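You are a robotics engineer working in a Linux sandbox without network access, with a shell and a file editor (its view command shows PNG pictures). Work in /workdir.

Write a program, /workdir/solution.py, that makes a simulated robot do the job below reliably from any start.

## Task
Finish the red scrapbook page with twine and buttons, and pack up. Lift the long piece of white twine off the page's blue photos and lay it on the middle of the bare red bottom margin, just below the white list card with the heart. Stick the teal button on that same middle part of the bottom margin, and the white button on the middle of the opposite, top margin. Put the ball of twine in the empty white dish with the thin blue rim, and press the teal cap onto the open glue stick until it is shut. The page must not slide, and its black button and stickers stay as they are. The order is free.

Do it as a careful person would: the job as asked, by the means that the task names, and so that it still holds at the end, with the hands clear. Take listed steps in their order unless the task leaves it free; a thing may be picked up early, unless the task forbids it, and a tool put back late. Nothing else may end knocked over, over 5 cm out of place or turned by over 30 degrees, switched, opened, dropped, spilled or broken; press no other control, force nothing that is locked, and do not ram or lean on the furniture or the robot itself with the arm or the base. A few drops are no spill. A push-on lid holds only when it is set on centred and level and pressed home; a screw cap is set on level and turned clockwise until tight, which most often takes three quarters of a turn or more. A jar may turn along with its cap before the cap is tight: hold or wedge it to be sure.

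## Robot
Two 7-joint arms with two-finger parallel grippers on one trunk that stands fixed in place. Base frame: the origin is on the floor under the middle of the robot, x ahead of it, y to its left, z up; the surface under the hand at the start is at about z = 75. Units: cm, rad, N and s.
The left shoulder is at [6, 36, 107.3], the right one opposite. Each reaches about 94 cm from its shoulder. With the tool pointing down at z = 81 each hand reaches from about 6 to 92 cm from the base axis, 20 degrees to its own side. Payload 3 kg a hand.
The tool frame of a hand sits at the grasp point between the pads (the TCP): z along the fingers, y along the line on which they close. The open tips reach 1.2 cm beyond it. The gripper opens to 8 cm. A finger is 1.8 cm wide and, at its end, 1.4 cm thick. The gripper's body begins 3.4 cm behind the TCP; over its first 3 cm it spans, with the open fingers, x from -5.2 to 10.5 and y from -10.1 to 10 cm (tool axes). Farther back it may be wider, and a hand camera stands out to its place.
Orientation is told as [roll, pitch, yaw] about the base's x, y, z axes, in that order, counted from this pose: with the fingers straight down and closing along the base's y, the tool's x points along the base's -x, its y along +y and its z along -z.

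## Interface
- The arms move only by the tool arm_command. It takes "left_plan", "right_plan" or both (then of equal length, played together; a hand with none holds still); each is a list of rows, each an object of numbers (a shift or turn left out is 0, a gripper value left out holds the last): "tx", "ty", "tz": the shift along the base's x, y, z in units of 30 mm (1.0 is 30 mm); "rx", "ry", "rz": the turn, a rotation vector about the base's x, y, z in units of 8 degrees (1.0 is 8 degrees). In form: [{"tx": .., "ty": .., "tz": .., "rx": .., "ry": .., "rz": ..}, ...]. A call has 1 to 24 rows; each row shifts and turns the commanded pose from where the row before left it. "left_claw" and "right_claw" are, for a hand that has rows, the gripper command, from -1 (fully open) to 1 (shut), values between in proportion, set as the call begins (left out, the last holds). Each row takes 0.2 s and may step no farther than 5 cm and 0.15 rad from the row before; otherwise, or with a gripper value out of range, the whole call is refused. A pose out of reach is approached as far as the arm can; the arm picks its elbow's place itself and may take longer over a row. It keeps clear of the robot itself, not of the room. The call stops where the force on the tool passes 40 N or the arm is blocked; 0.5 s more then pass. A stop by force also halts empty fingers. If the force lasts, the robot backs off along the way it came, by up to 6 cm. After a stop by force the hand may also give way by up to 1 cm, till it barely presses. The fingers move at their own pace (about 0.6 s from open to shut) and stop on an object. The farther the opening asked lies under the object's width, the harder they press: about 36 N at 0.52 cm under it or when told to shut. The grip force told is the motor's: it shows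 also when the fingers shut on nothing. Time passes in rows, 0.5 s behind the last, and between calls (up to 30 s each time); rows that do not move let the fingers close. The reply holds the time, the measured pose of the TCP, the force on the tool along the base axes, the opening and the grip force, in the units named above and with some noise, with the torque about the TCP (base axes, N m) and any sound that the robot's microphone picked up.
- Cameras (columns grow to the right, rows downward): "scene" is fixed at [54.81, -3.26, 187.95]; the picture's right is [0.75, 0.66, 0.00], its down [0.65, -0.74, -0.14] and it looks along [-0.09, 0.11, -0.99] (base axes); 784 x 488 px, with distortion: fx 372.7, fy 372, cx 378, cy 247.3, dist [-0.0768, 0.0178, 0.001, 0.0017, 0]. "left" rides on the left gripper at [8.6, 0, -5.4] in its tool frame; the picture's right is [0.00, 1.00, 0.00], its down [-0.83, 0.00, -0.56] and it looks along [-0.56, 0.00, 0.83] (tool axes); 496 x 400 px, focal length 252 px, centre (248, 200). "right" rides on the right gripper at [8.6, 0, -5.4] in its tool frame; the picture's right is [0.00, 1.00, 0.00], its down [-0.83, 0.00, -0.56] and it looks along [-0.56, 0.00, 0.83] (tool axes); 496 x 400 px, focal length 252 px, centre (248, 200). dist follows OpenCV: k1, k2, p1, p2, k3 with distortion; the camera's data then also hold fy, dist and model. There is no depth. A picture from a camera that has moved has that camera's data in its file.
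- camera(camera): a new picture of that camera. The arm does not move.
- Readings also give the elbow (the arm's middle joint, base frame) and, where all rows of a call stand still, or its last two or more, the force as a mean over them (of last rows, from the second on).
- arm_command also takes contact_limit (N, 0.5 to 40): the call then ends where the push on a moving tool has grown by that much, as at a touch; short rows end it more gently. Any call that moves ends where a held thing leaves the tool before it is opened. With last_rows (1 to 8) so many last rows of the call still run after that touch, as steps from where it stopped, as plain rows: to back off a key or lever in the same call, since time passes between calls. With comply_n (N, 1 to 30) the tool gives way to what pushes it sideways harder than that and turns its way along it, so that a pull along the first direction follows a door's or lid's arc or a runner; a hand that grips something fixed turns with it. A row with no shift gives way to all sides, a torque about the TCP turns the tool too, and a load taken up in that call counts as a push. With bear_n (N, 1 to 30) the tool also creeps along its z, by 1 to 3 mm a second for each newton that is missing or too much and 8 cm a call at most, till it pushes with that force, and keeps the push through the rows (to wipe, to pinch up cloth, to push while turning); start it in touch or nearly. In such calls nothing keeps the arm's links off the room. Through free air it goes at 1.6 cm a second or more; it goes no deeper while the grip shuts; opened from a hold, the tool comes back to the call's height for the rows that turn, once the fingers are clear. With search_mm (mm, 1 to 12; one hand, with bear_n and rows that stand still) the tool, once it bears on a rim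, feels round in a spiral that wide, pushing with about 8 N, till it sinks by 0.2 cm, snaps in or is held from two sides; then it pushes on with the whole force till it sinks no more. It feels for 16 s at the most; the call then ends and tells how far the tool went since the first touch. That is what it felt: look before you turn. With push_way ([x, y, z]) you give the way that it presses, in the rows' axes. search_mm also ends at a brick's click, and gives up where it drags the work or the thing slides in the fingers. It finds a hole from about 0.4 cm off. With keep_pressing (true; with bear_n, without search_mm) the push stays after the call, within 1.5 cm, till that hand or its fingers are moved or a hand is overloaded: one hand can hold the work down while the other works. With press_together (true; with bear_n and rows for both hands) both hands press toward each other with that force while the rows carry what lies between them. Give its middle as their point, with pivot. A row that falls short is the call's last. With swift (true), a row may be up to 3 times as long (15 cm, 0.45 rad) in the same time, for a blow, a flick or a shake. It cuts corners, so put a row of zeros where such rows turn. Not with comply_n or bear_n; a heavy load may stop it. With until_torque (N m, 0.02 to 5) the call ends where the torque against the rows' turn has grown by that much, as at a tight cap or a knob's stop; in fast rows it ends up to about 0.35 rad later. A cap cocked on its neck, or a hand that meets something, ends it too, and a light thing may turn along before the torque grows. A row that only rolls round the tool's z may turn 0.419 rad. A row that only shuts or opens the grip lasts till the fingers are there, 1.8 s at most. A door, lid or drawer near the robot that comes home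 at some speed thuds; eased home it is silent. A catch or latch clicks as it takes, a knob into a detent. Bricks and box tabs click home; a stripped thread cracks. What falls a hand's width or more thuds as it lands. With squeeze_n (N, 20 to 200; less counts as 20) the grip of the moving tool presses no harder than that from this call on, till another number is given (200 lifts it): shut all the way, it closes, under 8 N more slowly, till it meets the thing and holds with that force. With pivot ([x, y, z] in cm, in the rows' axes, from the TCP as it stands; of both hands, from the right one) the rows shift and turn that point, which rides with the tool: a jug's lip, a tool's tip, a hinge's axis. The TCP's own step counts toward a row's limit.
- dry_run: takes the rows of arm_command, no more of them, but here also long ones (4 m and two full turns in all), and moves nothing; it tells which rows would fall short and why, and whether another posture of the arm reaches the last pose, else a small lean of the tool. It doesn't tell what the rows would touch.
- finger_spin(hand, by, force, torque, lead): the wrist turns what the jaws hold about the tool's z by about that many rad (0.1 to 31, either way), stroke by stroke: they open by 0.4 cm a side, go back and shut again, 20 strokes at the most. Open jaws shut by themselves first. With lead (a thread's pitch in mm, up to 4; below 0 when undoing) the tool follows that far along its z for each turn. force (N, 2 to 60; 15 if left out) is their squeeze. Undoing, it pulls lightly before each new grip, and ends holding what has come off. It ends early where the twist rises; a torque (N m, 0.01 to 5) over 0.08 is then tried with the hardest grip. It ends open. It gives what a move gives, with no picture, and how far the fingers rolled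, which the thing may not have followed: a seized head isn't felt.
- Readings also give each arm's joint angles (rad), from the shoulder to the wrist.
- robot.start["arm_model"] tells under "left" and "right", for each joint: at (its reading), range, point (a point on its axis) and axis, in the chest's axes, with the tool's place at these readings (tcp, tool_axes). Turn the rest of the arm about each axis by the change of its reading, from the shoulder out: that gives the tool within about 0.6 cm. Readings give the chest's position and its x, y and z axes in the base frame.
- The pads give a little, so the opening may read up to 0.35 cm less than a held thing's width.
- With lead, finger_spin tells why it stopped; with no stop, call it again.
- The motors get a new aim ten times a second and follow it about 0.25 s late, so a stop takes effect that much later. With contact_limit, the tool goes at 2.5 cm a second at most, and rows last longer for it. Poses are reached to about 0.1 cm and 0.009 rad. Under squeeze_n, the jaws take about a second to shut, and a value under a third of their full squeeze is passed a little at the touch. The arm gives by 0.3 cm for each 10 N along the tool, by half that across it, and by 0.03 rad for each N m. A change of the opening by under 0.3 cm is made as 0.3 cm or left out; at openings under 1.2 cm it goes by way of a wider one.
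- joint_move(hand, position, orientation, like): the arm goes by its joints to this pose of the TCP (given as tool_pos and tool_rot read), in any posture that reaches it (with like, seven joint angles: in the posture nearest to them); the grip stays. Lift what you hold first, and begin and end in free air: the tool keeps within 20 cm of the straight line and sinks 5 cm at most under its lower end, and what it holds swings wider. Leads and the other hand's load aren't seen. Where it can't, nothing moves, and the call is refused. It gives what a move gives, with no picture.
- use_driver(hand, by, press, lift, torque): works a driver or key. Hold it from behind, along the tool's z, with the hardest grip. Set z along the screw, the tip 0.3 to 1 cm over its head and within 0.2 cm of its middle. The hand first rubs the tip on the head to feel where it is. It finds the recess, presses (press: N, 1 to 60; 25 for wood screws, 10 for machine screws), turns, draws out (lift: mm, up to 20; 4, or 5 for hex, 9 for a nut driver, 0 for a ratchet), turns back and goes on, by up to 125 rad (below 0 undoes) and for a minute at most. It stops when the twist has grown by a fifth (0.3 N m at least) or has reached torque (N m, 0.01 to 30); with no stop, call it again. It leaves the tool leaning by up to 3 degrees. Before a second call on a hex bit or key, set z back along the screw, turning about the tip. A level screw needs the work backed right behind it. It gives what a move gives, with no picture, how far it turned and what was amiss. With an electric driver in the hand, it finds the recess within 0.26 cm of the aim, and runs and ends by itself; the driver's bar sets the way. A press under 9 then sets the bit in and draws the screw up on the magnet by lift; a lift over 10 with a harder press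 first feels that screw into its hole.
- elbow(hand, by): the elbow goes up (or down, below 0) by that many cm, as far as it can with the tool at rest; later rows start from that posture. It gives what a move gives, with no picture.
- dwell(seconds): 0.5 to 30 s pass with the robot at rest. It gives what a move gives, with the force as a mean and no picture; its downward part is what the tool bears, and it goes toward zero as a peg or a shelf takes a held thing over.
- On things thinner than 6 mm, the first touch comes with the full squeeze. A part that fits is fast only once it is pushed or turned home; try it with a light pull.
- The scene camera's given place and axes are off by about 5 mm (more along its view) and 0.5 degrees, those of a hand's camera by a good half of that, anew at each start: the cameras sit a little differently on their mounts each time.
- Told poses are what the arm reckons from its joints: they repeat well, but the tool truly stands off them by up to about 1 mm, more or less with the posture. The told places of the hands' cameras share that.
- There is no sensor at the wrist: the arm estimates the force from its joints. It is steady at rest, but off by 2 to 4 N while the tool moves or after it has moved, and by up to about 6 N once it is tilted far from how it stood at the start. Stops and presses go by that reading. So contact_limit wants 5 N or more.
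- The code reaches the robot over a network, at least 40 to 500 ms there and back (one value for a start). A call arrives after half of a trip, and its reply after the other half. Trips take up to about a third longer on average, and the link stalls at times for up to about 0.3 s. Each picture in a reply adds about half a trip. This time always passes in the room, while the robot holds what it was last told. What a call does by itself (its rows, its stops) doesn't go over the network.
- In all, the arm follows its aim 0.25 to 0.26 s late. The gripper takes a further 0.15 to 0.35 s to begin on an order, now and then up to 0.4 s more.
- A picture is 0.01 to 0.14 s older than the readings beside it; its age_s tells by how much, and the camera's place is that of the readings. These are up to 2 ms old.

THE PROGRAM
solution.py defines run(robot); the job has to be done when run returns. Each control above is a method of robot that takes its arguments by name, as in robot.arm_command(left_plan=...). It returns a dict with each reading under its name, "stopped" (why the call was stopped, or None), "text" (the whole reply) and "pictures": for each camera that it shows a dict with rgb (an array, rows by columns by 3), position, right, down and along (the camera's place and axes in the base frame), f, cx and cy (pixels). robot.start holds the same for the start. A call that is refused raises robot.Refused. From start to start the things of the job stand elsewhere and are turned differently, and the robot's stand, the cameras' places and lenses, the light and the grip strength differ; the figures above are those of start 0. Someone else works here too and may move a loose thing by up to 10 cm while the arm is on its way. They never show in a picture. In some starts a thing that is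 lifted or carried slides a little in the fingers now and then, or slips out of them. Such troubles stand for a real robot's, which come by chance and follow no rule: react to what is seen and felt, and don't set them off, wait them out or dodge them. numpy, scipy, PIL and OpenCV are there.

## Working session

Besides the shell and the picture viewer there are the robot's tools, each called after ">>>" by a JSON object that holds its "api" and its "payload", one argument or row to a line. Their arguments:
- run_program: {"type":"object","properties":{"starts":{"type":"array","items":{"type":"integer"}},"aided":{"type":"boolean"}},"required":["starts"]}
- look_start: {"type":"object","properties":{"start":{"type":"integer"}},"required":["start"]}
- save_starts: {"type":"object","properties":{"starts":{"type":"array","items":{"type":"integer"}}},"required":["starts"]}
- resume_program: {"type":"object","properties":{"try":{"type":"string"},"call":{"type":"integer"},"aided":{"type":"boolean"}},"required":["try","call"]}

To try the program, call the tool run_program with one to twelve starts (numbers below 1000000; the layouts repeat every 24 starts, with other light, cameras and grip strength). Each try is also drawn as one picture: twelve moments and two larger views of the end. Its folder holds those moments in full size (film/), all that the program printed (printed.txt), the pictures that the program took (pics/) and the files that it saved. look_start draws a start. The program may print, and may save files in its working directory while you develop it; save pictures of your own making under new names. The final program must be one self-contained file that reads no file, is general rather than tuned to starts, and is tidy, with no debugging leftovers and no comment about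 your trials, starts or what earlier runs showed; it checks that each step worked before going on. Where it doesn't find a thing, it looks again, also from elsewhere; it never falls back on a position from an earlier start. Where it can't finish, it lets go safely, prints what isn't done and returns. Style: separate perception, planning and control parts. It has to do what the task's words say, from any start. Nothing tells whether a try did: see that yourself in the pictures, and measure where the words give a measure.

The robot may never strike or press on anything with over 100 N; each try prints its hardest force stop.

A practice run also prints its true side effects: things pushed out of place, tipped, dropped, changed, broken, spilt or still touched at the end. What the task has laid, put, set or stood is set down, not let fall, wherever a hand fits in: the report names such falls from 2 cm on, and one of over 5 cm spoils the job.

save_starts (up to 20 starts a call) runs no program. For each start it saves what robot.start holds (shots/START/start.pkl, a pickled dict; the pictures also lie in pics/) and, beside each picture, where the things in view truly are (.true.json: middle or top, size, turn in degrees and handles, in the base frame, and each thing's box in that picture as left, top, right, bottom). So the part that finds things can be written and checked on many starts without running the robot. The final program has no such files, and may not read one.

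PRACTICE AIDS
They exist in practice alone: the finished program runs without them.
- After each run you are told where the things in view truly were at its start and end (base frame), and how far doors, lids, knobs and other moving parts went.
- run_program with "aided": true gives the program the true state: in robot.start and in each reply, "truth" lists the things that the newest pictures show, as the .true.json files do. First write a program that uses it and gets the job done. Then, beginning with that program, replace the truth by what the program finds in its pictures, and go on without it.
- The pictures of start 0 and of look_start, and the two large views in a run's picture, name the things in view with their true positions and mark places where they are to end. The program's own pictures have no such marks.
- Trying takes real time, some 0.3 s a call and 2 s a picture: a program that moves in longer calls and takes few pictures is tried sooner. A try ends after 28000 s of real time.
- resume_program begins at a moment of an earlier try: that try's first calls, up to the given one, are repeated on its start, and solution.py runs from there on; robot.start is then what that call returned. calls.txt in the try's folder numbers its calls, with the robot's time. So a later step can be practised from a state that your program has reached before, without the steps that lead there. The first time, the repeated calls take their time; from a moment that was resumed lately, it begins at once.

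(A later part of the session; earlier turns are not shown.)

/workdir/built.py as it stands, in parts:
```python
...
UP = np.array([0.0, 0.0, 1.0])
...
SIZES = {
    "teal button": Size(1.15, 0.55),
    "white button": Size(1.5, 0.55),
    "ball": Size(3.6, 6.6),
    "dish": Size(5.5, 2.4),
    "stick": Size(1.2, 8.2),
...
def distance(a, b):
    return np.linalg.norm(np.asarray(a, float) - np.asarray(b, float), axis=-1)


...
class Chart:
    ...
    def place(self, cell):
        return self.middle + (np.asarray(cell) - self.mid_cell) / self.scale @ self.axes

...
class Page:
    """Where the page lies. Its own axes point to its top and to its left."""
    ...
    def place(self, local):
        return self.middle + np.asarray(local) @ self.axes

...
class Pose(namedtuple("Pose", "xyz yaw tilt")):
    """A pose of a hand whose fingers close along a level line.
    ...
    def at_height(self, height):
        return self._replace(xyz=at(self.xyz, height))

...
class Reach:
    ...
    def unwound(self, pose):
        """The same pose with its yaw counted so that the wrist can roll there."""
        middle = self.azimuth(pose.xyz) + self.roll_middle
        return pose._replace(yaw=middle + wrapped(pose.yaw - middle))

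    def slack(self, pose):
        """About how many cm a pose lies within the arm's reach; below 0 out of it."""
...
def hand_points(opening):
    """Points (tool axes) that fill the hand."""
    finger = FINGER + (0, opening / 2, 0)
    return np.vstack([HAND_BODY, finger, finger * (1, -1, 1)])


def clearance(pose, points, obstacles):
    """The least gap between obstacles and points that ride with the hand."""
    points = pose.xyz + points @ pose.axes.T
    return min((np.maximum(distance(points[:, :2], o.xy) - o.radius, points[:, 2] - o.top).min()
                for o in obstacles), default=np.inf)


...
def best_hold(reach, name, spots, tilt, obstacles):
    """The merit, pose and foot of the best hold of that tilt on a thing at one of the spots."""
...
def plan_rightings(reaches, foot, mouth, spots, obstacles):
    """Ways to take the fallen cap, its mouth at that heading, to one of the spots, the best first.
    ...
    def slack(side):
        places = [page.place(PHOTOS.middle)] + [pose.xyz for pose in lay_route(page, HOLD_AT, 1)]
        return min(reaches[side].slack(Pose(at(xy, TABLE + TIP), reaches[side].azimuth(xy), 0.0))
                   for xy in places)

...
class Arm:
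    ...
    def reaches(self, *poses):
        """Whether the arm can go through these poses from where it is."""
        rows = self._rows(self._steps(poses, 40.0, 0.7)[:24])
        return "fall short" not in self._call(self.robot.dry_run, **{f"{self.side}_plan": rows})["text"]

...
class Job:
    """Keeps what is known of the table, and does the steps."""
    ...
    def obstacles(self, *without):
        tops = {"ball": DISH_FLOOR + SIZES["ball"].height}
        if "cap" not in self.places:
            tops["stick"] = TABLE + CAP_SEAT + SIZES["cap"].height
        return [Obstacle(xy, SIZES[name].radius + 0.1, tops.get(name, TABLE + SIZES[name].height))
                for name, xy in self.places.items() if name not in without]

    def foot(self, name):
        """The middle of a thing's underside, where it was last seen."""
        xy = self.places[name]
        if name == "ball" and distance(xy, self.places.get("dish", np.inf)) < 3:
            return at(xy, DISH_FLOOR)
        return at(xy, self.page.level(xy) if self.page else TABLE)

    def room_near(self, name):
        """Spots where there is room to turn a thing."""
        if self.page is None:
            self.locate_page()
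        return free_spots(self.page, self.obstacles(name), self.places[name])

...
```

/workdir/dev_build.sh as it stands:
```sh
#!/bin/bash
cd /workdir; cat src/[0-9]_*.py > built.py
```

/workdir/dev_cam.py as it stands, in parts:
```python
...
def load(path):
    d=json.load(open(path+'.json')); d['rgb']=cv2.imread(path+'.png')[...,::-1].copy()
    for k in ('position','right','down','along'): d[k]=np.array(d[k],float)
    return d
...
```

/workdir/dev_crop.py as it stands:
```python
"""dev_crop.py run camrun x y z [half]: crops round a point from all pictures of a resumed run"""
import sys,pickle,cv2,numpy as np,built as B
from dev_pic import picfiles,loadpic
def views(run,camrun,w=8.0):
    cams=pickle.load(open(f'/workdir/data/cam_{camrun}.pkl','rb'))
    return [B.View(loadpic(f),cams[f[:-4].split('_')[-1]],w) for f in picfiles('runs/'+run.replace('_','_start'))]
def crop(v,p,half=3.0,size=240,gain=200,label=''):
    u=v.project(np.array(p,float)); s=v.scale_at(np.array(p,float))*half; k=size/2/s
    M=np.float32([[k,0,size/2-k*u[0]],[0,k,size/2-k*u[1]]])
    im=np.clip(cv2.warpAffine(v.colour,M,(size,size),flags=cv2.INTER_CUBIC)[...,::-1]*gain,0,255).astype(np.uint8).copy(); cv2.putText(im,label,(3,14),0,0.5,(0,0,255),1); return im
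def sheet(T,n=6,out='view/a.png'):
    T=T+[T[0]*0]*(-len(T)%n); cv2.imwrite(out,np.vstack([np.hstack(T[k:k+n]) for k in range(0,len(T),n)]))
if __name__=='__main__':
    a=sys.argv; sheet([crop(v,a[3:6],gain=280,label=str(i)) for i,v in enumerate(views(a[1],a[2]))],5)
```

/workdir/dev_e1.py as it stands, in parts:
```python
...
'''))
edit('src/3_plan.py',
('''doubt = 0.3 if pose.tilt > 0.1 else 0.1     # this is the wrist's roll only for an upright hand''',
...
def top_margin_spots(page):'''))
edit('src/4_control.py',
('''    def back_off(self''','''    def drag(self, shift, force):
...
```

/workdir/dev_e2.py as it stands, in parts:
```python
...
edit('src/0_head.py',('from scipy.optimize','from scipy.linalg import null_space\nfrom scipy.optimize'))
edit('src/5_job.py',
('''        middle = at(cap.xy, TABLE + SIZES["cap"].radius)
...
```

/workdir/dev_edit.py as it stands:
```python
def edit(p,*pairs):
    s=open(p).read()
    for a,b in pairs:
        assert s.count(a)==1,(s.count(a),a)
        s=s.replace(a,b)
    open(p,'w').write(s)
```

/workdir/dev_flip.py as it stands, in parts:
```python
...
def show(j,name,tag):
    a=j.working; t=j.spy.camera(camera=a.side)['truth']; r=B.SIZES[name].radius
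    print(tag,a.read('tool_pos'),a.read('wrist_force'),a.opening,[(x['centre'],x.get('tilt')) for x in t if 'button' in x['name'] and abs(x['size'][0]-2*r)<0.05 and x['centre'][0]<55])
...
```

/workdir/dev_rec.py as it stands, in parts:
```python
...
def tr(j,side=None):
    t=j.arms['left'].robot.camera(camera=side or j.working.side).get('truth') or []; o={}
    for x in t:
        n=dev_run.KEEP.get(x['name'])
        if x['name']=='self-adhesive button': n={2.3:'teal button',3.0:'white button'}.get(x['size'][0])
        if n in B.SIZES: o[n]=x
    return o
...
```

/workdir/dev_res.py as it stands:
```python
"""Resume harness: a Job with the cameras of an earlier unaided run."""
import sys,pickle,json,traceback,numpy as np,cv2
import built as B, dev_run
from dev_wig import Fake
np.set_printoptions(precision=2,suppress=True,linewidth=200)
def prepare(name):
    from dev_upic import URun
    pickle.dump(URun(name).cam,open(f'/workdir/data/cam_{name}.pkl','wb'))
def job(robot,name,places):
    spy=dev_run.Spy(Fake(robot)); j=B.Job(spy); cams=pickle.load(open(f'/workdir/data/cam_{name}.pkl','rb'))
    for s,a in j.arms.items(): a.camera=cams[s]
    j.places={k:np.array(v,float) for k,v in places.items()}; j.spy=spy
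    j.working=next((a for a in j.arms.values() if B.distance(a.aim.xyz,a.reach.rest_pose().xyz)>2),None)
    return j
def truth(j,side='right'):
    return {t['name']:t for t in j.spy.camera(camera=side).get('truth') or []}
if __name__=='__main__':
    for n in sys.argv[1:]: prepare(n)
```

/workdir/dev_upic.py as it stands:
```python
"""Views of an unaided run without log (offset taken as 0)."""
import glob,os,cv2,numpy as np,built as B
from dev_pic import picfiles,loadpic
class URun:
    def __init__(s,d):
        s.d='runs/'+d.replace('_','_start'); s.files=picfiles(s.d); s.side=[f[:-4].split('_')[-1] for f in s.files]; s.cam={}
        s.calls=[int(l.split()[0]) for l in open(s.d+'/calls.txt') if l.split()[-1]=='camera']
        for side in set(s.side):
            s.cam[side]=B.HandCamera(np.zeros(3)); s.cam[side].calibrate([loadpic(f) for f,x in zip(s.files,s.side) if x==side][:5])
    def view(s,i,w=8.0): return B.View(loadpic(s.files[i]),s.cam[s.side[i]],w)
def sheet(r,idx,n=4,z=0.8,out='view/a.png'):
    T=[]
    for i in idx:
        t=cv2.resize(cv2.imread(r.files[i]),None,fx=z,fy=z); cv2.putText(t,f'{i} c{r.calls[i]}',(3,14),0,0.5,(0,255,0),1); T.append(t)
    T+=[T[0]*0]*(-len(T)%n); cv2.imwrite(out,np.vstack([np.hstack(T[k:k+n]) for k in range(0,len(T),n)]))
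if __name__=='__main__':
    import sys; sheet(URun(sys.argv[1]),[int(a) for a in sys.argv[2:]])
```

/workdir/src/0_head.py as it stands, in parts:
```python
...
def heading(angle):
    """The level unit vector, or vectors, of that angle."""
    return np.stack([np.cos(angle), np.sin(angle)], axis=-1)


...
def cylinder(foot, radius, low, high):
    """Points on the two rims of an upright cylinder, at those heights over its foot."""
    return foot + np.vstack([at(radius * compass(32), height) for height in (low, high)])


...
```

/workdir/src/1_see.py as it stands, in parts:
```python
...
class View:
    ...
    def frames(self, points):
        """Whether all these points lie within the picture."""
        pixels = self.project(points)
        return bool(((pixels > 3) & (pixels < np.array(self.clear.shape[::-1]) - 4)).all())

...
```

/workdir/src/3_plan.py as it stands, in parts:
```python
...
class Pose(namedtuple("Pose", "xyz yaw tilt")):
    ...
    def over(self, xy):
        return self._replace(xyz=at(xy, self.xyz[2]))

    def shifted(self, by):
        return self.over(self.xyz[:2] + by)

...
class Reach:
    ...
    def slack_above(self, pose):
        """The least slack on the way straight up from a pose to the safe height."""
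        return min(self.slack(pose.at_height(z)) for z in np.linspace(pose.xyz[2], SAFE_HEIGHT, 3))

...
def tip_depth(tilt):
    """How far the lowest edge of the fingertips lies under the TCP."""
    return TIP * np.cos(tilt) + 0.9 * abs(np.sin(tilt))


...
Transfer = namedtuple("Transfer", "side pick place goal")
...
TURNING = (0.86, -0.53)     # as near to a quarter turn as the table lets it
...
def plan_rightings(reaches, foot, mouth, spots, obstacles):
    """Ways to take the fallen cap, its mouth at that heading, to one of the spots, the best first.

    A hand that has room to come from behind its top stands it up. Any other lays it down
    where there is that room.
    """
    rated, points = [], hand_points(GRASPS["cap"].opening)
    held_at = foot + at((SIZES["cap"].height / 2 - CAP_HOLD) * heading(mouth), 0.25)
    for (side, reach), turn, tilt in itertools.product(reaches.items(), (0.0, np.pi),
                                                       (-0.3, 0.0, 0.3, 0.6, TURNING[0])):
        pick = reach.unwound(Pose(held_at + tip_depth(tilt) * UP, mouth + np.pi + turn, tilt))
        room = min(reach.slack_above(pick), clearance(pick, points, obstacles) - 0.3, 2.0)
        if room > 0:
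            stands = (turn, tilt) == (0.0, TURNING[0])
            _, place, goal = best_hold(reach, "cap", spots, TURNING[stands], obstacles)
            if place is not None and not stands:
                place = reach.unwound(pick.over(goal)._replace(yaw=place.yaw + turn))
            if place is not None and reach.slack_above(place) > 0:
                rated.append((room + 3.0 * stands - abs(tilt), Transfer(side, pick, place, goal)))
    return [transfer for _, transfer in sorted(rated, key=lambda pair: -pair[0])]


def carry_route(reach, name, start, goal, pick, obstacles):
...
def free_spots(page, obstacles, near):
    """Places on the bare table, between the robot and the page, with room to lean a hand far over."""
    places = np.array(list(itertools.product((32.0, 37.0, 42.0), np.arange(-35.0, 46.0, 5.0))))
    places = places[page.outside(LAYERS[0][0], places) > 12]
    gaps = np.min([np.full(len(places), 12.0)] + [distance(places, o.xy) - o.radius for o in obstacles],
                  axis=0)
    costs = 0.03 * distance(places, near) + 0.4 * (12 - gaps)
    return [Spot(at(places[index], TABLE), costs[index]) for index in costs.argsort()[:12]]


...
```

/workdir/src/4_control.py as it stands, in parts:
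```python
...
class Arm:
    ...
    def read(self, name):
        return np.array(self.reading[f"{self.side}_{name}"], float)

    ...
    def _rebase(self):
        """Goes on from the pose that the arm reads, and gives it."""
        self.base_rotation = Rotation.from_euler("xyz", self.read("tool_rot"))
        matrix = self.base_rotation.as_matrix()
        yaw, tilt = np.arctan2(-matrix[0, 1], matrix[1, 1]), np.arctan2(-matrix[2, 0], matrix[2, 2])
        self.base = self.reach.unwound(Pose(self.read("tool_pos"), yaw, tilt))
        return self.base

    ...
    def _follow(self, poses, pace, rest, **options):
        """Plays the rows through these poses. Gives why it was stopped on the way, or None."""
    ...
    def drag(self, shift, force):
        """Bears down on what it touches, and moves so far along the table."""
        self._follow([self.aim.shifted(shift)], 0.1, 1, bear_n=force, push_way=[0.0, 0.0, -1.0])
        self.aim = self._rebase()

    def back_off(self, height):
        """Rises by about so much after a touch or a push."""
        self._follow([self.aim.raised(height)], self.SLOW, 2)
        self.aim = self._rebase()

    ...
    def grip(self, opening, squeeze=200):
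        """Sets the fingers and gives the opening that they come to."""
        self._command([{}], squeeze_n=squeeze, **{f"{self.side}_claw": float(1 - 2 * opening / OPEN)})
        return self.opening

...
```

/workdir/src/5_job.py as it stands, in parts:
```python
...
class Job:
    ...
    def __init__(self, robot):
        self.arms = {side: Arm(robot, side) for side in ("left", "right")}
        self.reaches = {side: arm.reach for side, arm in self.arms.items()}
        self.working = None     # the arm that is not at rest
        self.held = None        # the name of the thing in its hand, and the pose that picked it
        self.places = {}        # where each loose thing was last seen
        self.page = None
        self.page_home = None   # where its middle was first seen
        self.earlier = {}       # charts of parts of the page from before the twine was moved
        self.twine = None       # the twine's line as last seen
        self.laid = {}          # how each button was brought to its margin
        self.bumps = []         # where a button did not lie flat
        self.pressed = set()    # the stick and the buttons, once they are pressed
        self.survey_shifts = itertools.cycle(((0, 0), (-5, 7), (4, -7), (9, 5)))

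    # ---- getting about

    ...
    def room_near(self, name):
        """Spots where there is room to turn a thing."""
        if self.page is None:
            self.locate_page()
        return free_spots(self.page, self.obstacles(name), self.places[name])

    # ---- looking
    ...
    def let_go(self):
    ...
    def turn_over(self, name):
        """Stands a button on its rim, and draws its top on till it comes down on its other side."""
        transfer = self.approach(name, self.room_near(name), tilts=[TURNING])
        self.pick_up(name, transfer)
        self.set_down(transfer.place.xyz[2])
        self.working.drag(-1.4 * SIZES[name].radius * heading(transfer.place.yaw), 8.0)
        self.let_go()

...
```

```bash
cd /workdir && for s in 164 165 166; do echo == $s; grep -E "^##|STOP|fall short" runs/044_start$s/log.txt | sed -E "s/ q\[[^]]*\]//; s/'box'.*//" | cut -c1-250; done
```

```text
== 164
## up Sighting(xy=array([ 41.9, -29. ]), score=0.9559082984924316, angle=None) -0.018417716026306152
48 set_down/lower_to_touch arm r5 {'contact_limit': 5.0} t116.4 p[ 41.98 -35.03  76.67] F[-1.8 -1.6  1.2] w2.42 g23.1 STOP stopped in row 4 (right hand): the force on the tool changed by as much as was asked; the commanded pose now lies on the row's 
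## touch 76.67
## lying Sighting(xy=array([ 40.41, -35.09]), score=0.9370819926261902, angle=np.float64(0.0)) {'name': 'glue stick cap', 'centre': [40.6, -35.1, 76.3], 'size': [2.5, 2.5, 3.5], 'yaw': 92.0, 'tilt': 90, 'foot_top_z': [74.8, 77.7]}
## mouth 3.141592653589793 0.027200397000455956
62 turn_over/approach/choose_transfer/reaches dry l12  left hand would fall short: row 11, 12 (row 11: joint 2, 7 at its end (1 is at the shoulder); short by 0.6 cm and 0.192 rad; another posture of the arm reaches the last pose)
71 turn_over/pick_up/lower_to_touch arm r23 {'contact_limit': 5.0} t160.1 p[28.78  5.44 76.49] F[-1.6 -1.4 -0.5] w4.0 g0.1 STOP stopped in row 19 (right hand): the force on the tool changed by as much as was asked; the commanded pose now lies on the 
79 turn_over/set_down/lower_to_touch arm r24 {'contact_limit': 5.0} t184.9 p[41.82  9.87 76.74] F[-1.1 -1.   0.8] w2.18 g21.7 STOP stopped in row 6 (right hand): the force on the tool changed by as much as was asked; the commanded pose now lies on th
## teal button {'name': 'self-adhesive button', 'centre': [62.1, 2.5, 75.4], 'size': [2.3, 2.3, 0.5], 'yaw': -70.0, 'tilt': 0, 'foot_top_z': [75.2, 75.7]}
114 turn_over/pick_up/lower_to_touch arm r24 {'contact_limit': 5.0} t247.8 p[38.17 -2.27 76.45] F[-1.5 -1.4  1. ] w4.58 g0.1 STOP stopped in row 20 (right hand): the force on the tool changed by as much as was asked; the commanded pose now lies on th
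120 turn_over/set_down/lower_to_touch arm r24 {'contact_limit': 5.0} t266.3 p[36.94 -5.17 77.09] F[-0.4 -0.5  1.5] w2.87 g23.1 STOP stopped in row 24 (right hand): the force on the tool changed by as much as was asked; the commanded pose now lies on 
## white button {'name': 'self-adhesive button', 'centre': [37.6, -4.6, 75.3], 'size': [3.0, 3.0, 0.6], 'yaw': 127.0, 'tilt': 180, 'foot_top_z': [75.0, 75.5]}
== 165
## up Sighting(xy=array([ 42.1 , -29.04]), score=0.9680647253990173, angle=None) -0.036225318908691406
48 set_down/lower_to_touch arm r5 {'contact_limit': 5.0} t128.0 p[ 42.11 -29.99  76.72] F[1.  0.1 1.2] w2.42 g26.7 STOP stopped in row 4 (right hand): the force on the tool changed by as much as was asked; the commanded pose now lies on the row's lin
## touch 76.72
## lying Sighting(xy=array([ 40.95, -30.66]), score=0.9330918192863464, angle=np.float64(0.19634954084936207)) {'name': 'glue stick cap', 'centre': [40.8, -30.6, 76.3], 'size': [2.5, 2.5, 3.5], 'yaw': 99.0, 'tilt': 90, 'foot_top_z': [74.8, 77.7]}
## mouth 3.3379421944391554 0.16546406375244638
62 turn_over/approach/choose_transfer/reaches dry l11  left hand would fall short: row 10, 11 (row 10: the arm would meet the robot's body; short by 0.6 cm and 0.227 rad; another posture of the arm reaches the last pose)
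71 turn_over/pick_up/lower_to_touch arm r24 {'contact_limit': 5.0} t177.5 p[28.93  6.4  76.48] F[ 1.4 -0.8  1.5] w4.0 g0.0 STOP stopped in row 18 (right hand): the force on the tool changed by as much as was asked; the commanded pose now lies on the 
78 turn_over/set_down/lower_to_touch arm r24 {'contact_limit': 5.0} t197.7 p[31.86  4.84 76.86] F[0.5 0.5 2.6] w2.16 g26.2 STOP stopped in row 4 (right hand): the force on the tool changed by as much as was asked; the commanded pose now lies on the r
## teal button {'name': 'self-adhesive button', 'centre': [62.1, 2.5, 75.4], 'size': [2.3, 2.3, 0.5], 'yaw': -70.0, 'tilt': 0, 'foot_top_z': [75.2, 75.7]}
114 turn_over/pick_up/lower_to_touch arm r24 {'contact_limit': 5.0} t269.5 p[ 34.02 -14.58  76.49] F[1.1 0.3 0.3] w4.6 g0.0 STOP stopped in row 20 (right hand): the force on the tool changed by as much as was asked; the commanded pose now lies on the
120 turn_over/set_down/lower_to_touch arm r24 {'contact_limit': 5.0} t288.8 p[ 31.87 -10.18  77.24] F[ 2.2 -1.   0.7] w2.86 g26.5 STOP stopped in row 24 (right hand): the force on the tool changed by as much as was asked; the commanded pose now lies 
## white button {'name': 'self-adhesive button', 'centre': [32.4, -9.7, 75.3], 'size': [3.0, 3.0, 0.6], 'yaw': -81.0, 'tilt': 180, 'foot_top_z': [75.0, 75.5]}
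== 166
## up Sighting(xy=array([ 42.11, -24.  ]), score=0.9533551335334778, angle=None) -0.017992734909057617
44 pick_up/carry arm r10  t109.5 p[ 42.07 -24.89  87.6 ] F[ 1.1  1.5 -1.5] w1.27 g0.1 STOP stopped in row 6 (right hand): the held thing left the tool; the commanded pose is now the measured one
50 turn_over/approach/choose_transfer/reaches dry l15  left hand would fall short: row 14, 15 (row 14: joint 2, 7 at its end (1 is at the shoulder); short by 0.7 cm and 0.192 rad; another posture of the arm reaches the last pose)
59 turn_over/pick_up/lower_to_touch arm r24 {'contact_limit': 5.0} t146.3 p[25.05  4.25 76.48] F[ 0.2  0.7 -0.4] w3.98 g0.0 STOP stopped in row 19 (right hand): the force on the tool changed by as much as was asked; the commanded pose now lies on the
65 turn_over/set_down/lower_to_touch arm r24 {'contact_limit': 5.0} t164.3 p[41.82 10.16 76.64] F[ 0.6  1.3 -0.1] w2.17 g21.2 STOP stopped in row 7 (right hand): the force on the tool changed by as much as was asked; the commanded pose now lies on th
## teal button {'name': 'self-adhesive button', 'centre': [62.1, 7.5, 75.4], 'size': [2.3, 2.3, 0.5], 'yaw': -70.0, 'tilt': 0, 'foot_top_z': [75.2, 75.7]}
94 turn_over/approach/choose_transfer/reaches dry l11  left hand would fall short: row 10, 11 (row 10: the arm would meet the robot's body; short by 0.7 cm and 0.279 rad; another posture of the arm reaches the last pose)
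103 turn_over/pick_up/lower_to_touch arm r22 {'contact_limit': 5.0} t237.8 p[31.24  0.54 76.47] F[-0.2  0.4 -2.1] w4.54 g0.1 STOP stopped in row 18 (right hand): the force on the tool changed by as much as was asked; the commanded pose now lies on th
110 turn_over/set_down/lower_to_touch arm r24 {'contact_limit': 5.0} t258.4 p[31.79 -0.3  77.09] F[ 0.2 -1.  -0.8] w2.88 g20.5 STOP stopped in row 5 (right hand): the force on the tool changed by as much as was asked; the commanded pose now lies on t
## white button {'name': 'self-adhesive button', 'centre': [32.6, 0.4, 75.3], 'size': [3.0, 3.0, 0.6], 'yaw': 180.0, 'tilt': 180, 'foot_top_z': [75.0, 75.5]}
```

```bash
cd /workdir && f(){ sed -E 's/ \{(twine|page|bm|tm|ball|dish|stick|cap|teal|white)[^}]*\}//; s/STOP.*/STOP/; s/turn_over\///' runs/044_start$1/log.txt | awk -v a=$2 -v b=$3 '$1+0>=a && $1+0<=b' | cut -c1-200; }; f 164 51 61; f 164 74 84; echo; f 165 74 83; echo; f 166 61 69; f 166 110 113
```

```text
51 inspect/look_down_on/travel arm r7  t122.2 p[ 47.71 -34.8   86.78] F[-1.2 -1.1  0.6] w4.62 g0.1 q[ 0.1 -0.   1.2]
52 inspect/look_down_on/grip arm r1 {'squeeze_n': 200, 'right_claw': -1.0} t123.3 p[ 47.7  -34.8   86.79] F[-1.4 -1.   0.7] w8.0 g0.1 q[ 0.1 -0.   1.2]
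53 inspect/look_down_on/look cam r 
54  cam r 
55 mouth_of/look_down_on/travel arm r16  t127.4 p[ 51.91 -34.07  86.66] F[-0.8 -0.8  0.6] w8.0 g0.0 q[ 0.2 -0.8  0.9]
56 mouth_of/look_down_on/look cam r 
57 withdraw/grip arm r1 {'squeeze_n': 200, 'right_claw': -1.0} t128.6 p[ 51.91 -34.07  86.68] F[-0.9 -0.7  0.7] w8.0 g0.1 q[ 0.2 -0.8  0.9]
58 withdraw/back_off arm r7  t130.5 p[ 52.   -34.02  90.05] F[-2.  -0.1 -0.5] w8.0 g0.1 q[ 0.2 -0.8  1. ]
59 rest/go_to_rest/travel arm r16  t134.3 p[ 38.06 -49.98 108.25] F[-1.  -0.1 -0.6] w8.0 g0.0 q[-0.1 -0.   1.1]
60 approach/choose_transfer/grip arm l1 {'squeeze_n': 200, 'left_claw': 0.0} t135.6 p[ 37.91  50.03 108.28] F[ 0.3  0.5 -0.5] w4.0 g0.2 q[-0.2 -0.1  1.1]
61 approach/choose_transfer/travel arm l20  t140.2 p[28.59  5.03 81.54] F[-0.5 -1.1 -0.2] w4.0 g0.0 q[ 0.4 -0.3  1.4]
74 pick_up/carry arm r12  t165.9 p[28.75  5.41 83.46] F[-2.9 -1.7 -1.5] w2.18 g22.4 q[0.6 0.5 1. ]
75 pick_up/carry arm r24  t171.3 p[38.03  9.   83.56] F[-2.9  0.   0. ] w2.18 g22.5 q[ 0.9 -0.6  0.7]
76 pick_up/carry arm r11  t174.1 p[41.81  9.83 83.51] F[-1.8 -2.   0.1] w2.18 g22.8 q[ 0.9 -0.7  1.5]
77 set_down/descend arm r15 {'contact_limit': 8.0} t177.6 p[41.85  9.82 78.56] F[-0.9 -1.7  1.9] w2.18 g21.9 q[ 0.9 -0.7  1.5]
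78 set_down/lower_to_touch arm r24 {'contact_limit': 5.0} t183.0 p[41.83  9.85 76.9 ] F[-1.3 -1.3  0.2] w2.18 g22.2 q[ 0.9 -0.7  1.5]
79 set_down/lower_to_touch arm r24 {'contact_limit': 5.0} t184.9 p[41.82  9.87 76.74] F[-1.1 -1.   0.8] w2.18 g21.7 q[ 0.9 -0.7  1.5] STOP
80 drag arm r18 {'bear_n': 8.0} t189.0 p[42.81 11.   76.68] F[-4.6 -2.4  9. ] w2.18 g21.8 q[ 0.9 -0.7  1.5]
81 let_go/back_off arm r3  t190.2 p[42.82 11.01 76.68] F[-2.9 -0.5  4. ] w2.18 g22.5 q[ 0.9 -0.7  1.5]
82 let_go/grip arm r1 {'squeeze_n': 200, 'right_claw': 0.2} t191.4 p[42.83 11.02 76.57] F[-2.8 -0.6  0.8] w3.18 g0.0 q[ 0.9 -0.7  1.5]
83 let_go/back_off arm r10  t193.9 p[42.85 11.03 81.54] F[-0.9 -0.5 -0.9] w3.18 g0.0 q[ 0.9 -0.7  1.5]
84 look_down_on/arm_for/use/rest/go_to_rest/travel arm r24  t199.3 p[ 47.4  -38.45 103.38] F[-1.2  0.9 -1.3] w3.18 g0.0 q[0.9 0.7 1.1]

74 pick_up/carry arm r5  t182.1 p[28.88  6.4  78.44] F[ 0.3 -0.5 -1.8] w2.16 g26.9 q[ 0.5 -0.2  1.5]
75 pick_up/carry arm r24  t187.7 p[31.04  5.19 78.59] F[-0.2  0.5 -0.6] w2.16 g27.3 q[ 1.  -0.8  0.7]
76 pick_up/carry arm r10  t190.5 p[31.77  4.82 78.55] F[-0.6 -0.1  0.4] w2.16 g27.2 q[ 1.  -0.8  1.3]
77 set_down/lower_to_touch arm r24 {'contact_limit': 5.0} t196.1 p[31.83  4.8  76.9 ] F[0.8 0.7 2. ] w2.16 g26.9 q[ 1.  -0.8  1.3]
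78 set_down/lower_to_touch arm r24 {'contact_limit': 5.0} t197.7 p[31.86  4.84 76.86] F[0.5 0.5 2.6] w2.16 g26.2 q[ 1.  -0.8  1.3] STOP
79 drag arm r18 {'bear_n': 8.0} t202.1 p[32.63  6.22 76.78] F[ 0.  -1.6  5.6] w2.16 g27.3 q[ 1.  -0.8  1.3]
80 let_go/back_off arm r3  t203.4 p[32.63  6.15 76.81] F[0.4 0.  2.7] w2.16 g27.1 q[ 1.  -0.8  1.3]
81 let_go/grip arm r1 {'squeeze_n': 200, 'right_claw': 0.21} t204.8 p[32.61  6.16 76.7 ] F[0.4 0.1 0.6] w3.17 g0.0 q[ 1.  -0.8  1.3]
82 let_go/back_off arm r10  t207.6 p[32.67  6.19 81.73] F[ 1.2 -0.4 -2.2] w3.17 g0.0 q[ 1.  -0.7  1.4]
83 look_down_on/travel arm r24  t213.2 p[35.69 10.96 91.5 ] F[ 0.1 -0.7 -1.2] w3.17 g0.1 q[ 0.7 -0.4  1.5]

61 pick_up/grip arm r1 {'squeeze_n': 25, 'right_claw': 1.0} t149.7 p[25.07  4.23 76.58] F[ 0.2  0.3 -0.7] w2.16 g23.4 q[ 0.5 -0.2  1.4]
62 pick_up/carry arm r5  t152.0 p[25.03  4.19 78.47] F[ 0.6  0.9 -0.7] w2.17 g21.7 q[ 0.5 -0.2  1.4]
63 pick_up/carry arm r18  t156.4 p[41.84 10.15 78.49] F[-0.3  0.9 -1. ] w2.17 g20.9 q[ 1.  -0.5  0.7]
64 set_down/lower_to_touch arm r24 {'contact_limit': 5.0} t162.0 p[41.82 10.17 76.86] F[ 0.5  1.1 -0.6] w2.17 g21.2 q[ 1.  -0.6  0.7]
65 set_down/lower_to_touch arm r24 {'contact_limit': 5.0} t164.3 p[41.82 10.16 76.64] F[ 0.6  1.3 -0.1] w2.17 g21.2 q[ 1.  -0.6  0.7] STOP
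66 drag arm r18 {'bear_n': 8.0} t168.6 p[42.86  9.37 76.53] F[-3.4  4.8  7.6] w2.17 g21.6 q[ 1.  -0.6  0.7]
67 let_go/back_off arm r3  t170.0 p[42.98  9.17 76.52] F[-0.4  0.8  3.3] w2.19 g21.8 q[ 1.  -0.6  0.7]
68 let_go/grip arm r1 {'squeeze_n': 200, 'right_claw': 0.2} t171.2 p[42.97  9.13 76.51] F[-0.4 -0.3  3.4] w3.17 g0.0 q[ 1.  -0.6  0.7]
69 let_go/back_off arm r10  t174.0 p[43.01  9.16 81.36] F[ 2.   0.5 -1.5] w3.19 g0.0 q[ 1.  -0.5  0.7]
110 set_down/lower_to_touch arm r24 {'contact_limit': 5.0} t258.4 p[31.79 -0.3  77.09] F[ 0.2 -1.  -0.8] w2.88 g20.5 q[ 1.  -0.9  1.3] STOP
111 drag arm r23 {'bear_n': 8.0} t263.7 p[33.07  1.46 76.51] F[-2.  -3.3  5.9] w2.9 g20.7 q[ 1.  -0.9  1.3]
112 let_go/back_off arm r3  t265.1 p[33.07  1.46 76.51] F[-0.6 -0.3 -1.2] w2.9 g21.2 q[ 1.  -0.9  1.3]
113 let_go/grip arm r1 {'squeeze_n': 200, 'right_claw': 0.03} t266.3 p[33.07  1.45 76.51] F[-0.6 -0.7 -1.3] w3.89 g0.1 q[ 1.  -0.9  1.3]
```

```bash
cd /workdir && ls shots | tr '\n' ' '; cat > dev_t2.py <<'E'
import built as B, numpy as np, dev_mock, sys, io, contextlib
from multiprocessing import Pool
def one(s):
    out=[]; f=B.carry_route
    def g(reach,name,start,goal,pick,obs):
        r=f(reach,name,start,goal,pick,obs)
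        if 'button' in name: out.append('%s %.1f (%.0f cm, yaw %.1f)'%(name[0],r[0].xyz[2]-pick.xyz[2],B.distance(start.xyz,goal.xyz),goal.yaw-start.yaw))
        return r
    B.carry_route=g
    with contextlib.redirect_stdout(io.StringIO()): dev_mock.go(s,0,s)
    B.carry_route=f
    return s,out
if __name__=='__main__':
    for s,o in Pool(8).map(one,range(24),1): print(s,o)
E
python dev_t2.py; cat > dev_t3.py <<'E'
import built as B, numpy as np, pickle
np.set_printoptions(precision=2,suppress=True)
class R: start=pickle.load(open('shots/0/start.pkl','rb'))
j=B.Job(R); j.page=B.Page((69.6,-2),np.radians(-5)); j.places={'cap':np.array([40.4,-35.1]),'stick':np.array([31.1,-25.3]),'white button':np.array([38,-2.6]),'teal button':np.array([28.5,5.5])}
S=j.room_near('cap'); print([tuple(s.foot[:2].astype(int).tolist()) for s in S])
print(B.best_hold(j.reaches['right'],'cap',S,0.86,j.obstacles('cap')))
for m in np.arange(8)*np.pi/4: print(round(m,2),[(t.side,round(t.pick.tilt,2),round(t.pick.yaw,2),round(t.place.tilt,2),round(t.place.yaw,2)) for t in B.plan_rightings(j.reaches,j.foot('cap'),m,S,j.obstacles('cap'))][:3])
E
python dev_t3.py | sed 's/np.float64//g'
```

```text
0 1 10 11 12 13 14 15 16 17 18 19 2 20 21 22 23 3 4 5 6 7 8 9 0 ['t 1.3 (18 cm, yaw -1.1)', 'w 1.3 (35 cm, yaw 2.9)']
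1 ['t 1.3 (21 cm, yaw 0.7)', 'w 1.3 (39 cm, yaw 3.2)']
2 ['t 4.3 (32 cm, yaw -1.0)', 'w 2.3 (38 cm, yaw 2.8)']
3 ['t 2.3 (17 cm, yaw -0.3)', 'w 1.3 (38 cm, yaw 2.8)']
4 ['t 1.3 (21 cm, yaw -1.1)', 'w 1.3 (36 cm, yaw 2.9)']
5 ['t 1.3 (25 cm, yaw -1.2)', 'w 1.3 (41 cm, yaw 3.2)']
6 ['t 1.3 (17 cm, yaw -1.3)', 'w 2.3 (37 cm, yaw 2.8)']
7 ['t 2.3 (30 cm, yaw 1.0)', 'w 1.3 (39 cm, yaw 2.8)']
8 ['t 1.3 (17 cm, yaw 0.5)', 'w 1.3 (36 cm, yaw 2.9)']
9 ['t 1.3 (30 cm, yaw -1.2)', 'w 1.3 (41 cm, yaw 2.9)']
10 ['t 2.3 (24 cm, yaw -1.1)', 'w 2.3 (41 cm, yaw 2.7)']
11 ['t 1.3 (24 cm, yaw -0.9)', 'w 1.3 (45 cm, yaw 3.0)']
12 ['t 2.3 (29 cm, yaw -1.2)', 'w 2.3 (37 cm, yaw 3.4)']
13 ['t 1.3 (19 cm, yaw -1.0)', 'w 1.3 (43 cm, yaw 3.1)']
14 ['t 1.3 (32 cm, yaw -1.2)', 'w 1.3 (58 cm, yaw 1.3)']
15 ['t 1.3 (20 cm, yaw -1.1)', 'w 1.3 (39 cm, yaw 2.8)']
16 ['t 1.3 (22 cm, yaw -1.1)', 'w 1.3 (38 cm, yaw 3.5)']
17 ['t 1.3 (24 cm, yaw -1.1)', 'w 1.3 (41 cm, yaw 3.1)']
18 ['t 1.3 (14 cm, yaw -1.0)', 'w 1.3 (35 cm, yaw 2.9)']
19 ['t 1.3 (35 cm, yaw 0.9)', 'w 1.3 (39 cm, yaw 3.6)']
20 ['t 1.3 (29 cm, yaw -1.2)', 'w 2.3 (45 cm, yaw 2.7)']
21 ['t 1.3 (28 cm, yaw -1.2)', 'w 1.3 (50 cm, yaw 2.9)']
22 ['t 2.3 (33 cm, yaw 1.0)', 'w 2.3 (52 cm, yaw 2.6)']
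23 ['t 1.3 (34 cm, yaw 1.1)', 'w 1.3 (40 cm, yaw 2.3)']
[(42, -35), (42, -30), (37, -35), (37, -15), (42, -25), (42, 15), (42, 10), (42, 20), (37, 20), (32, 20), (32, -35), (37, 15)]
((2.8269063413743556), Pose(xyz=array([ 42., -35.,  78.]), yaw=(0.02749307085216257), tilt=0.86), array([ 42., -35.,  75.]))
0.0 []
0.79 []
1.57 [('right', 0.86, (-1.57), -0.53, (3.17)), ('right', 0.6, (-1.57), 0.6, (0.03))]
2.36 [('right', 0.86, (-0.79), -0.53, (3.17)), ('right', 0.3, (-0.79), 0.3, (0.03)), ('right', -0.3, (2.36), -0.3, (3.17))]
3.14 [('right', 0.86, (0.0), -0.53, (3.17)), ('right', 0.3, (0.0), 0.3, (0.03)), ('right', -0.3, (3.14), -0.3, (3.17))]
3.93 [('right', 0.86, (0.79), -0.53, (3.17)), ('right', 0.3, (0.79), 0.3, (0.03)), ('right', 0.6, (0.79), 0.6, (0.03))]
4.71 [('right', 0.3, (1.57), 0.3, (0.03)), ('right', -0.3, (-1.57), -0.3, (3.17))]
5.5 []
```

```bash
cd /workdir && cat >> dev_t3.py <<'E'
r=j.reaches['right']
for yaw in (0,np.pi):
  for t in (-0.3,0,0.3,0.6):
    p=r.unwound(B.Pose(np.array([39.15,-35.1,76.45]),yaw,t)); print(round(p.yaw,2),t,[round(r.slack(p.at_height(z)),1) for z in (76.5,83,90)],round(B.clearance(p,B.hand_points(4.6),j.obstacles('cap')),2))
print(r.roll_middle,r.roll_half,r.shoulder)
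E
python dev_t3.py | sed 's/np.float64//g' | tail -9
```

```text
-0.0 -0.3 [(-7.5), (-4.6), (-3.4)] 1.26
-0.0 0 [(-1.2), (1.6), (2.6)] 3.66
-0.0 0.3 [(4.1), (6.1), (8.1)] 5.42
-0.0 0.6 [(7.9), (9.0), (10.0)] 6.82
3.14 -0.3 [(4.1), (4.7), (4.7)] 5.42
3.14 0 [(-1.2), (1.6), (2.6)] 3.66
3.14 0.3 [(-7.5), (-4.6), (-3.4)] 1.26
3.14 0.6 [(-12.1), (-10.8), (-7.2)] -0.61
0.7854000000000001 2.86234 [  6.   -35.99 107.31]
```

```bash
cd /workdir && cat > dev_e3.py <<'E'
from dev_edit import edit
edit('src/3_plan.py',
('''        if room > 0:
            stands = (turn, tilt) == (0.0, TURNING[0])
            _, place, goal = best_hold(reach, "cap", spots, TURNING[stands], obstacles)
            if place is not None and not stands:
                place = reach.unwound(pick.over(goal)._replace(yaw=place.yaw + turn))
            if place is not None and reach.slack_above(place) > 0:
                rated.append((room + 3.0 * stands - abs(tilt), Transfer(side, pick, place, goal)))
''','''        stands = (turn, tilt) == (0.0, TURNING[0])
        for spot in spots if room > 0 else ():
            merit, place, goal = best_hold(reach, "cap", [spot], TURNING[stands], obstacles)
            if place is not None and not stands:
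                place = reach.unwound(pick.over(goal)._replace(yaw=place.yaw + turn))
            if place is not None and reach.slack_above(place) > 0.5:
                rated.append((merit + room + 5 * stands - abs(tilt), Transfer(side, pick, place, goal)))
                break
'''),
('costs.argsort()[:12]]','costs.argsort()]'),
('''    """Places on the bare table, between the robot and the page, with room to lean a hand far over."""''',
 '''    """Places on the bare table between the robot and the page, the roomiest and nearest first."""'''))
edit('src/5_job.py',
('''        """Spots where there is room to turn a thing."""''','''        """Spots where there is room to turn a thing, other ones each time."""'''),
('''self.obstacles(name), self.places[name])
''','''self.obstacles(name), self.places[name])[next(self.spot_sets)::3]
'''),
('''(4, -7), (9, 5)))
''','''(4, -7), (9, 5)))
        self.spot_sets = itertools.cycle(range(3))
'''),
('''heading(transfer.place.yaw), 8.0)''','''heading(transfer.place.yaw), 15.0)'''))
edit('src/4_control.py',
('''        """Bears down on what it touches, and moves so far along the table."""
        self._follow([self.aim.shifted(shift)], 0.1, 1, bear_n=force, push_way=[0.0, 0.0, -1.0])
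        self.aim = self._rebase()
''','''        """Bears down on what it holds, with the lightest grip, and moves so far along the table."""
        self.grip(0.0, 20)
        self._follow([self.aim.shifted(shift)], 0.1, 1, bear_n=force, push_way=[0.0, 0.0, -1.0])
        self.aim = self._rebase()
        self.back_off(0.03 * force)
'''))
E
python dev_e3.py; ./dev_build.sh; python dev_t3.py | sed 's/np.float64//g' | head -10 | cut -c1-200; sed -i "s/{2.3:'teal button',3.0:'white button'}.get(x\['size'\]\[0\])/{(2.3,0.6):'teal button',(3.0,0.6):'white button'}.get((x['size'][0],x['size'][2]))/" dev_rec.py; python dev_res.py 044_165 044_164; grep -n "^ *7[6-9] " runs/044_start165/calls.txt
cat > solution.py <<'E'
import sys; sys.path.insert(0,'/workdir')
from dev_flip import *
def run(robot):
    j=job(robot,'044_165',{}); a=j.working; n='teal button'; j.held=n,a.aim
    show(j,n,'down'); a.grip(0.0,20); print(a.read('grasp_force'))
    for k in range(4):
        a._follow([a.aim.shifted(-0.4*B.heading(a.aim.yaw))],0.1,1,bear_n=15,push_way=[0,0,-1.0]); a.aim=a._rebase(); show(j,n,'drag')
    a.back_off(0.45); show(j,n,'eased'); j.let_go(); show(j,n,'up')
E
```

```text
[(42, -35), (37, -15), (42, 10), (32, 20), (42, 25), (32, -15), (32, 30), (32, 35), (32, 40), (32, 45), (37, -20), (42, 5), (37, 5), (32, -5), (42, 0), (32, -25)]
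((2.8269063413743556), Pose(xyz=array([ 42., -35.,  78.]), yaw=(0.02749307085216257), tilt=0.86), array([ 42., -35.,  75.]))
0.0 [('right', -0.3, (3.14), -0.3, (1.92))]
0.79 []
1.57 [('right', 0.86, (-1.57), -0.53, (3.17)), ('right', 0.6, (-1.57), 0.6, (0.03))]
2.36 [('right', 0.86, (-0.79), -0.53, (3.17)), ('right', 0.3, (-0.79), 0.3, (0.03)), ('right', -0.3, (2.36), -0.3, (3.17))]
3.14 [('right', 0.86, (0.0), -0.53, (3.17)), ('right', 0.3, (0.0), 0.3, (0.03)), ('right', -0.3, (3.14), -0.3, (3.17))]
3.93 [('right', 0.86, (0.79), -0.53, (3.17)), ('right', 0.3, (0.79), 0.3, (0.03)), ('right', 0.6, (0.79), 0.6, (0.03))]
4.71 [('right', 0.3, (1.57), 0.3, (0.03)), ('right', -0.3, (-1.57), -0.3, (3.17))]
5.5 [('right', -0.3, (2.36), -0.3, (1.92))]
76:76 190.5 s arm_command
77:77 196.1 s arm_command
78:78 197.7 s arm_command
79:79 202.1 s arm_command
```

>>> {"api": "resume_program", "payload": {
  "try": "044_start165",
  "call": 78,
  "aided": true
}}

```text
start 165: the program ran to its end; ended at 217 s after 16 calls; force stops 0; side effects: button teal tipped; glue stick/cap tipped; picture: runs/045_start165/film.png
truly, at the start (base frame, cm): long piece of twine middle [67.8, -8.1, 75.5]; page bottom margin top [56.8, 0.4, 75.0], turned -95.0 degrees; self-adhesive button middle [33.5, -14.8, 75.3], turned 159.0 degrees; page top margin top [82.5, -5.4, 75.0], turned -95.0 degrees; self-adhesive button middle [28.5, 6.1, 75.3], turned -30.0 degrees; ball of twine middle [30.1, 29.4, 78.3], turned -130.0 degrees; bead dish middle [34.6, 45.5, 76.2], turned -32.0 degrees; glue stick middle [29.1, -24.9, 79.1], turned 170.0 degrees; film strip paper middle [59.3, 28.9, 75.0], its own corners [[56.6, 29.8, 75.0], [57.7, 26.6, 75.0], [62.0, 28.1, 75.0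], [61.0, 31.3, 75.0]], 100% lying open; paper camera middle [59.3, 31.2, 75.2], its own corners [[57.5, 33.4, 75.2], [56.4, 30.8, 75.2], [61.1, 28.9, 75.2], [62.2, 31.5, 75.3]], 100% lying open; paper clock face middle [59.5, 31.6, 75.1], its own corners [[58.1, 32.9, 75.1], [58.1, 30.1, 75.1], [61.0, 30.2, 75.2], [61.0, 33.1, 75.2]], 100% lying open; paper pennant middle [59.6, 31.7, 75.2], its own corners [[58.3, 31.7, 75.2], [58.3, 31.5, 75.2], [61.4, 30.5, 75.3], [60.4, 33.1, 75.2]], 100% lying open; black paper offcut middle [56.6, 33.6, 75.0], its own corners [[52.5, 34.2, 75.0], [55.8, 30.1, 75.0], [60.4, 32.5, 75.0], [57.6, 37.7, 75.0]], 100% lying open; small paper flag middle [57.4, 34.3, 75.2], its own corners [[57.0, 34.0, 75.2], [57.0, 33.9, 75.2], [57.8, 33.6, 75.2], [57.7, 35.7, 75.2]], 100% lying open; paper film frame middle [63.2, 30.6, 75.3], its own corners [[61.7, 31.1, 75.2], [62.1, 29.4, 75.2], [64.6, 30.1, 75.3], [64.2, 31.9, 75.3]], 100% lying open; paper label middle [56.9, 35.8, 75.2], its own corners [[56.9, 37.2, 75.2], [56.4, 34.5, 75.2], [56.9, 34.3, 75.2], [57.4, 37.1, 75.2]], 100% lying open
truly, at the end (base frame, cm): long piece of twine middle [67.8, -8.1, 75.5]; page bottom margin top [56.8, 0.4, 75.0], turned -95.0 degrees; self-adhesive button middle [33.5, -14.8, 75.3], turned 159.0 degrees; page top margin top [82.5, -5.4, 75.0], turned -95.0 degrees; self-adhesive button middle [32.5, 5.9, 75.3], turned 139.0 degrees; ball of twine middle [30.1, 29.4, 78.3], turned -130.0 degrees; bead dish middle [34.6, 45.5, 76.2], turned -32.0 degrees; glue stick middle [29.1, -24.9, 79.1], turned 170.0 degrees; self-adhesive button middle [62.1, 2.5, 75.4], turned -70.0 degrees; short piece of twine middle [64.1, 3.7, 75.3]; heart sticker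 middle [65.3, 0.0, 75.2], turned -90.0 degrees; film strip paper middle [59.3, 28.9, 75.0], its own corners [[56.6, 29.8, 75.0], [57.7, 26.6, 75.0], [62.0, 28.1, 75.0], [61.0, 31.3, 75.0]], 100% lying open; black paper offcut middle [56.6, 33.6, 75.0], its own corners [[52.5, 34.2, 75.0], [55.8, 30.1, 75.0], [60.4, 32.5, 75.0], [57.6, 37.7, 75.0]], 100% lying open; paper camera middle [59.3, 31.2, 75.2], its own corners [[57.5, 33.4, 75.2], [56.4, 30.8, 75.2], [61.1, 28.9, 75.2], [62.2, 31.5, 75.3]], 100% lying open; paper clock face middle [59.5, 31.6, 75.1], its own corners [[58.1, 32.9, 75.1], [58.1, 30.1, 75.1], [61.0, 30.2, 75.2], [61.0, 33.1, 75.2]], 100% lying open; glue stick cap middle [40.8, -30.6, 76.3], turned 99.0 degrees
truly, parts that move: right wall lamp head turns from -35 (shut) to 35 (open) degrees: 0 at the start, 0 to 0 on the way, 0 at the end
down [31.83  4.83 76.86] [0.5 0.5 2.6] 2.16 [([31.2, 3.8, 76.1], 79)]
17.1
drag [31.97  5.26 76.68] [ 0.8 -1.3 14.2] 2.18 [([31.3, 4.3, 76.0], 95)]
drag [32.25  5.61 76.52] [ 0.  -0.8 11.6] 2.18 [([31.6, 4.6, 76.1], 115)]
drag [32.31  5.71 76.5 ] [-3.3 -5.5 13.5] 2.18 [([31.7, 4.7, 76.1], 117)]
drag [32.51  6.   76.5 ] [-3.8 -7.6 16.5] 2.18 [([31.9, 5.0, 76.1], 118)]
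eased [32.61  6.07 76.52] [ 0.8 -1.6  2.5] 2.18 [([32.0, 5.1, 76.1], 117)]
up [32.58  6.08 81.66] [ 1.1 -0.8 -1.4] 3.2 [([32.5, 5.9, 75.3], 180)]
```

```bash
cd /workdir && cat > dev_e4.py <<'E'
from dev_edit import edit
edit('src/3_plan.py',
('''    for (side, reach), turn, tilt in itertools.product(reaches.items(), (0.0, np.pi),
                                                       (-0.3, 0.0, 0.3, 0.6, TURNING[0])):
        pick = reach.unwound(Pose(held_at + tip_depth(tilt) * UP, mouth + np.pi + turn, tilt))
''','''    for (side, reach), turn, skew, tilt in itertools.product(
            reaches.items(), (0.0, np.pi), (0.0, -0.4, 0.4), (-0.3, 0.0, 0.3, 0.6, TURNING[0])):
        pick = reach.unwound(Pose(held_at + tip_depth(tilt) * UP, mouth + np.pi + turn + skew, tilt))
'''),
('''                rated.append((merit + room + 5 * stands - abs(tilt), Transfer(side, pick, place, goal)))
''','''                merit += room + 5 * stands - abs(tilt) - 3 * abs(skew)
                rated.append((merit, Transfer(side, pick, place, goal)))
'''))
edit('src/5_job.py',('-1.4 * SIZES[name].radius * heading','-SIZES[name].radius * heading'))
E
python dev_e4.py; ./dev_build.sh; time python dev_t3.py | sed 's/np.float64//g' | sed -n 3,10p | cut -c1-120; cat > dev_t4.py <<'E'
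from dev_crop import *
from dev_upic import URun
T=[]
for s in (164,165,166):
    for tag,v,xy in pickle.load(open(f'runs/044_start{s}/views.pkl','rb')):
        if tag.startswith('white'): T.append(crop(v,[*xy,75.5],2.5,150,220,f'{s} {tag[13:]}'))
r=URun('040_165'); p=np.array([36.8,4.6,75.5]); n=0
for i in range(len(r.files)):
    if r.calls[i]>118 and n<6:
        v=r.view(i)
        if v.frames(B.cylinder(p,2,0,0)): T.append(crop(v,p,2.5,150,220,f'{i}')); n+=1
sheet(T,6)
E
python dev_t4.py
```

```text
0.0 [('right', -0.3, (3.14), -0.3, (1.92)), ('right', -0.3, (2.74), -0.3, (1.92))]
0.79 []
1.57 [('right', 0.86, (-1.57), -0.53, (3.17)), ('right', 0.86, (-1.17), -0.53, (3.17)), ('right', 0.6, (-1.57), 0.6, (0.
2.36 [('right', 0.86, (-0.79), -0.53, (3.17)), ('right', 0.86, (-1.19), -0.53, (3.17)), ('right', 0.86, (-0.39), -0.53, 
3.14 [('right', 0.86, (0.0), -0.53, (3.17)), ('right', 0.86, (-0.4), -0.53, (3.17)), ('right', 0.86, (0.4), -0.53, (3.17
3.93 [('right', 0.86, (0.79), -0.53, (3.17)), ('right', 0.86, (0.39), -0.53, (3.17)), ('right', 0.86, (1.19), -0.53, (3.
4.71 [('right', 0.86, (1.17), -0.53, (3.17)), ('right', 0.3, (1.57), 0.3, (0.03)), ('right', -0.3, (-1.57), -0.3, (3.17)
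5.5 [('right', -0.3, (2.36), -0.3, (1.92)), ('right', -0.3, (2.76), -0.3, (1.92)), ('right', -0.3, (1.96), -0.3, (1.92))
real	0m3.320s
user	0m3.152s
sys	0m0.126s
```

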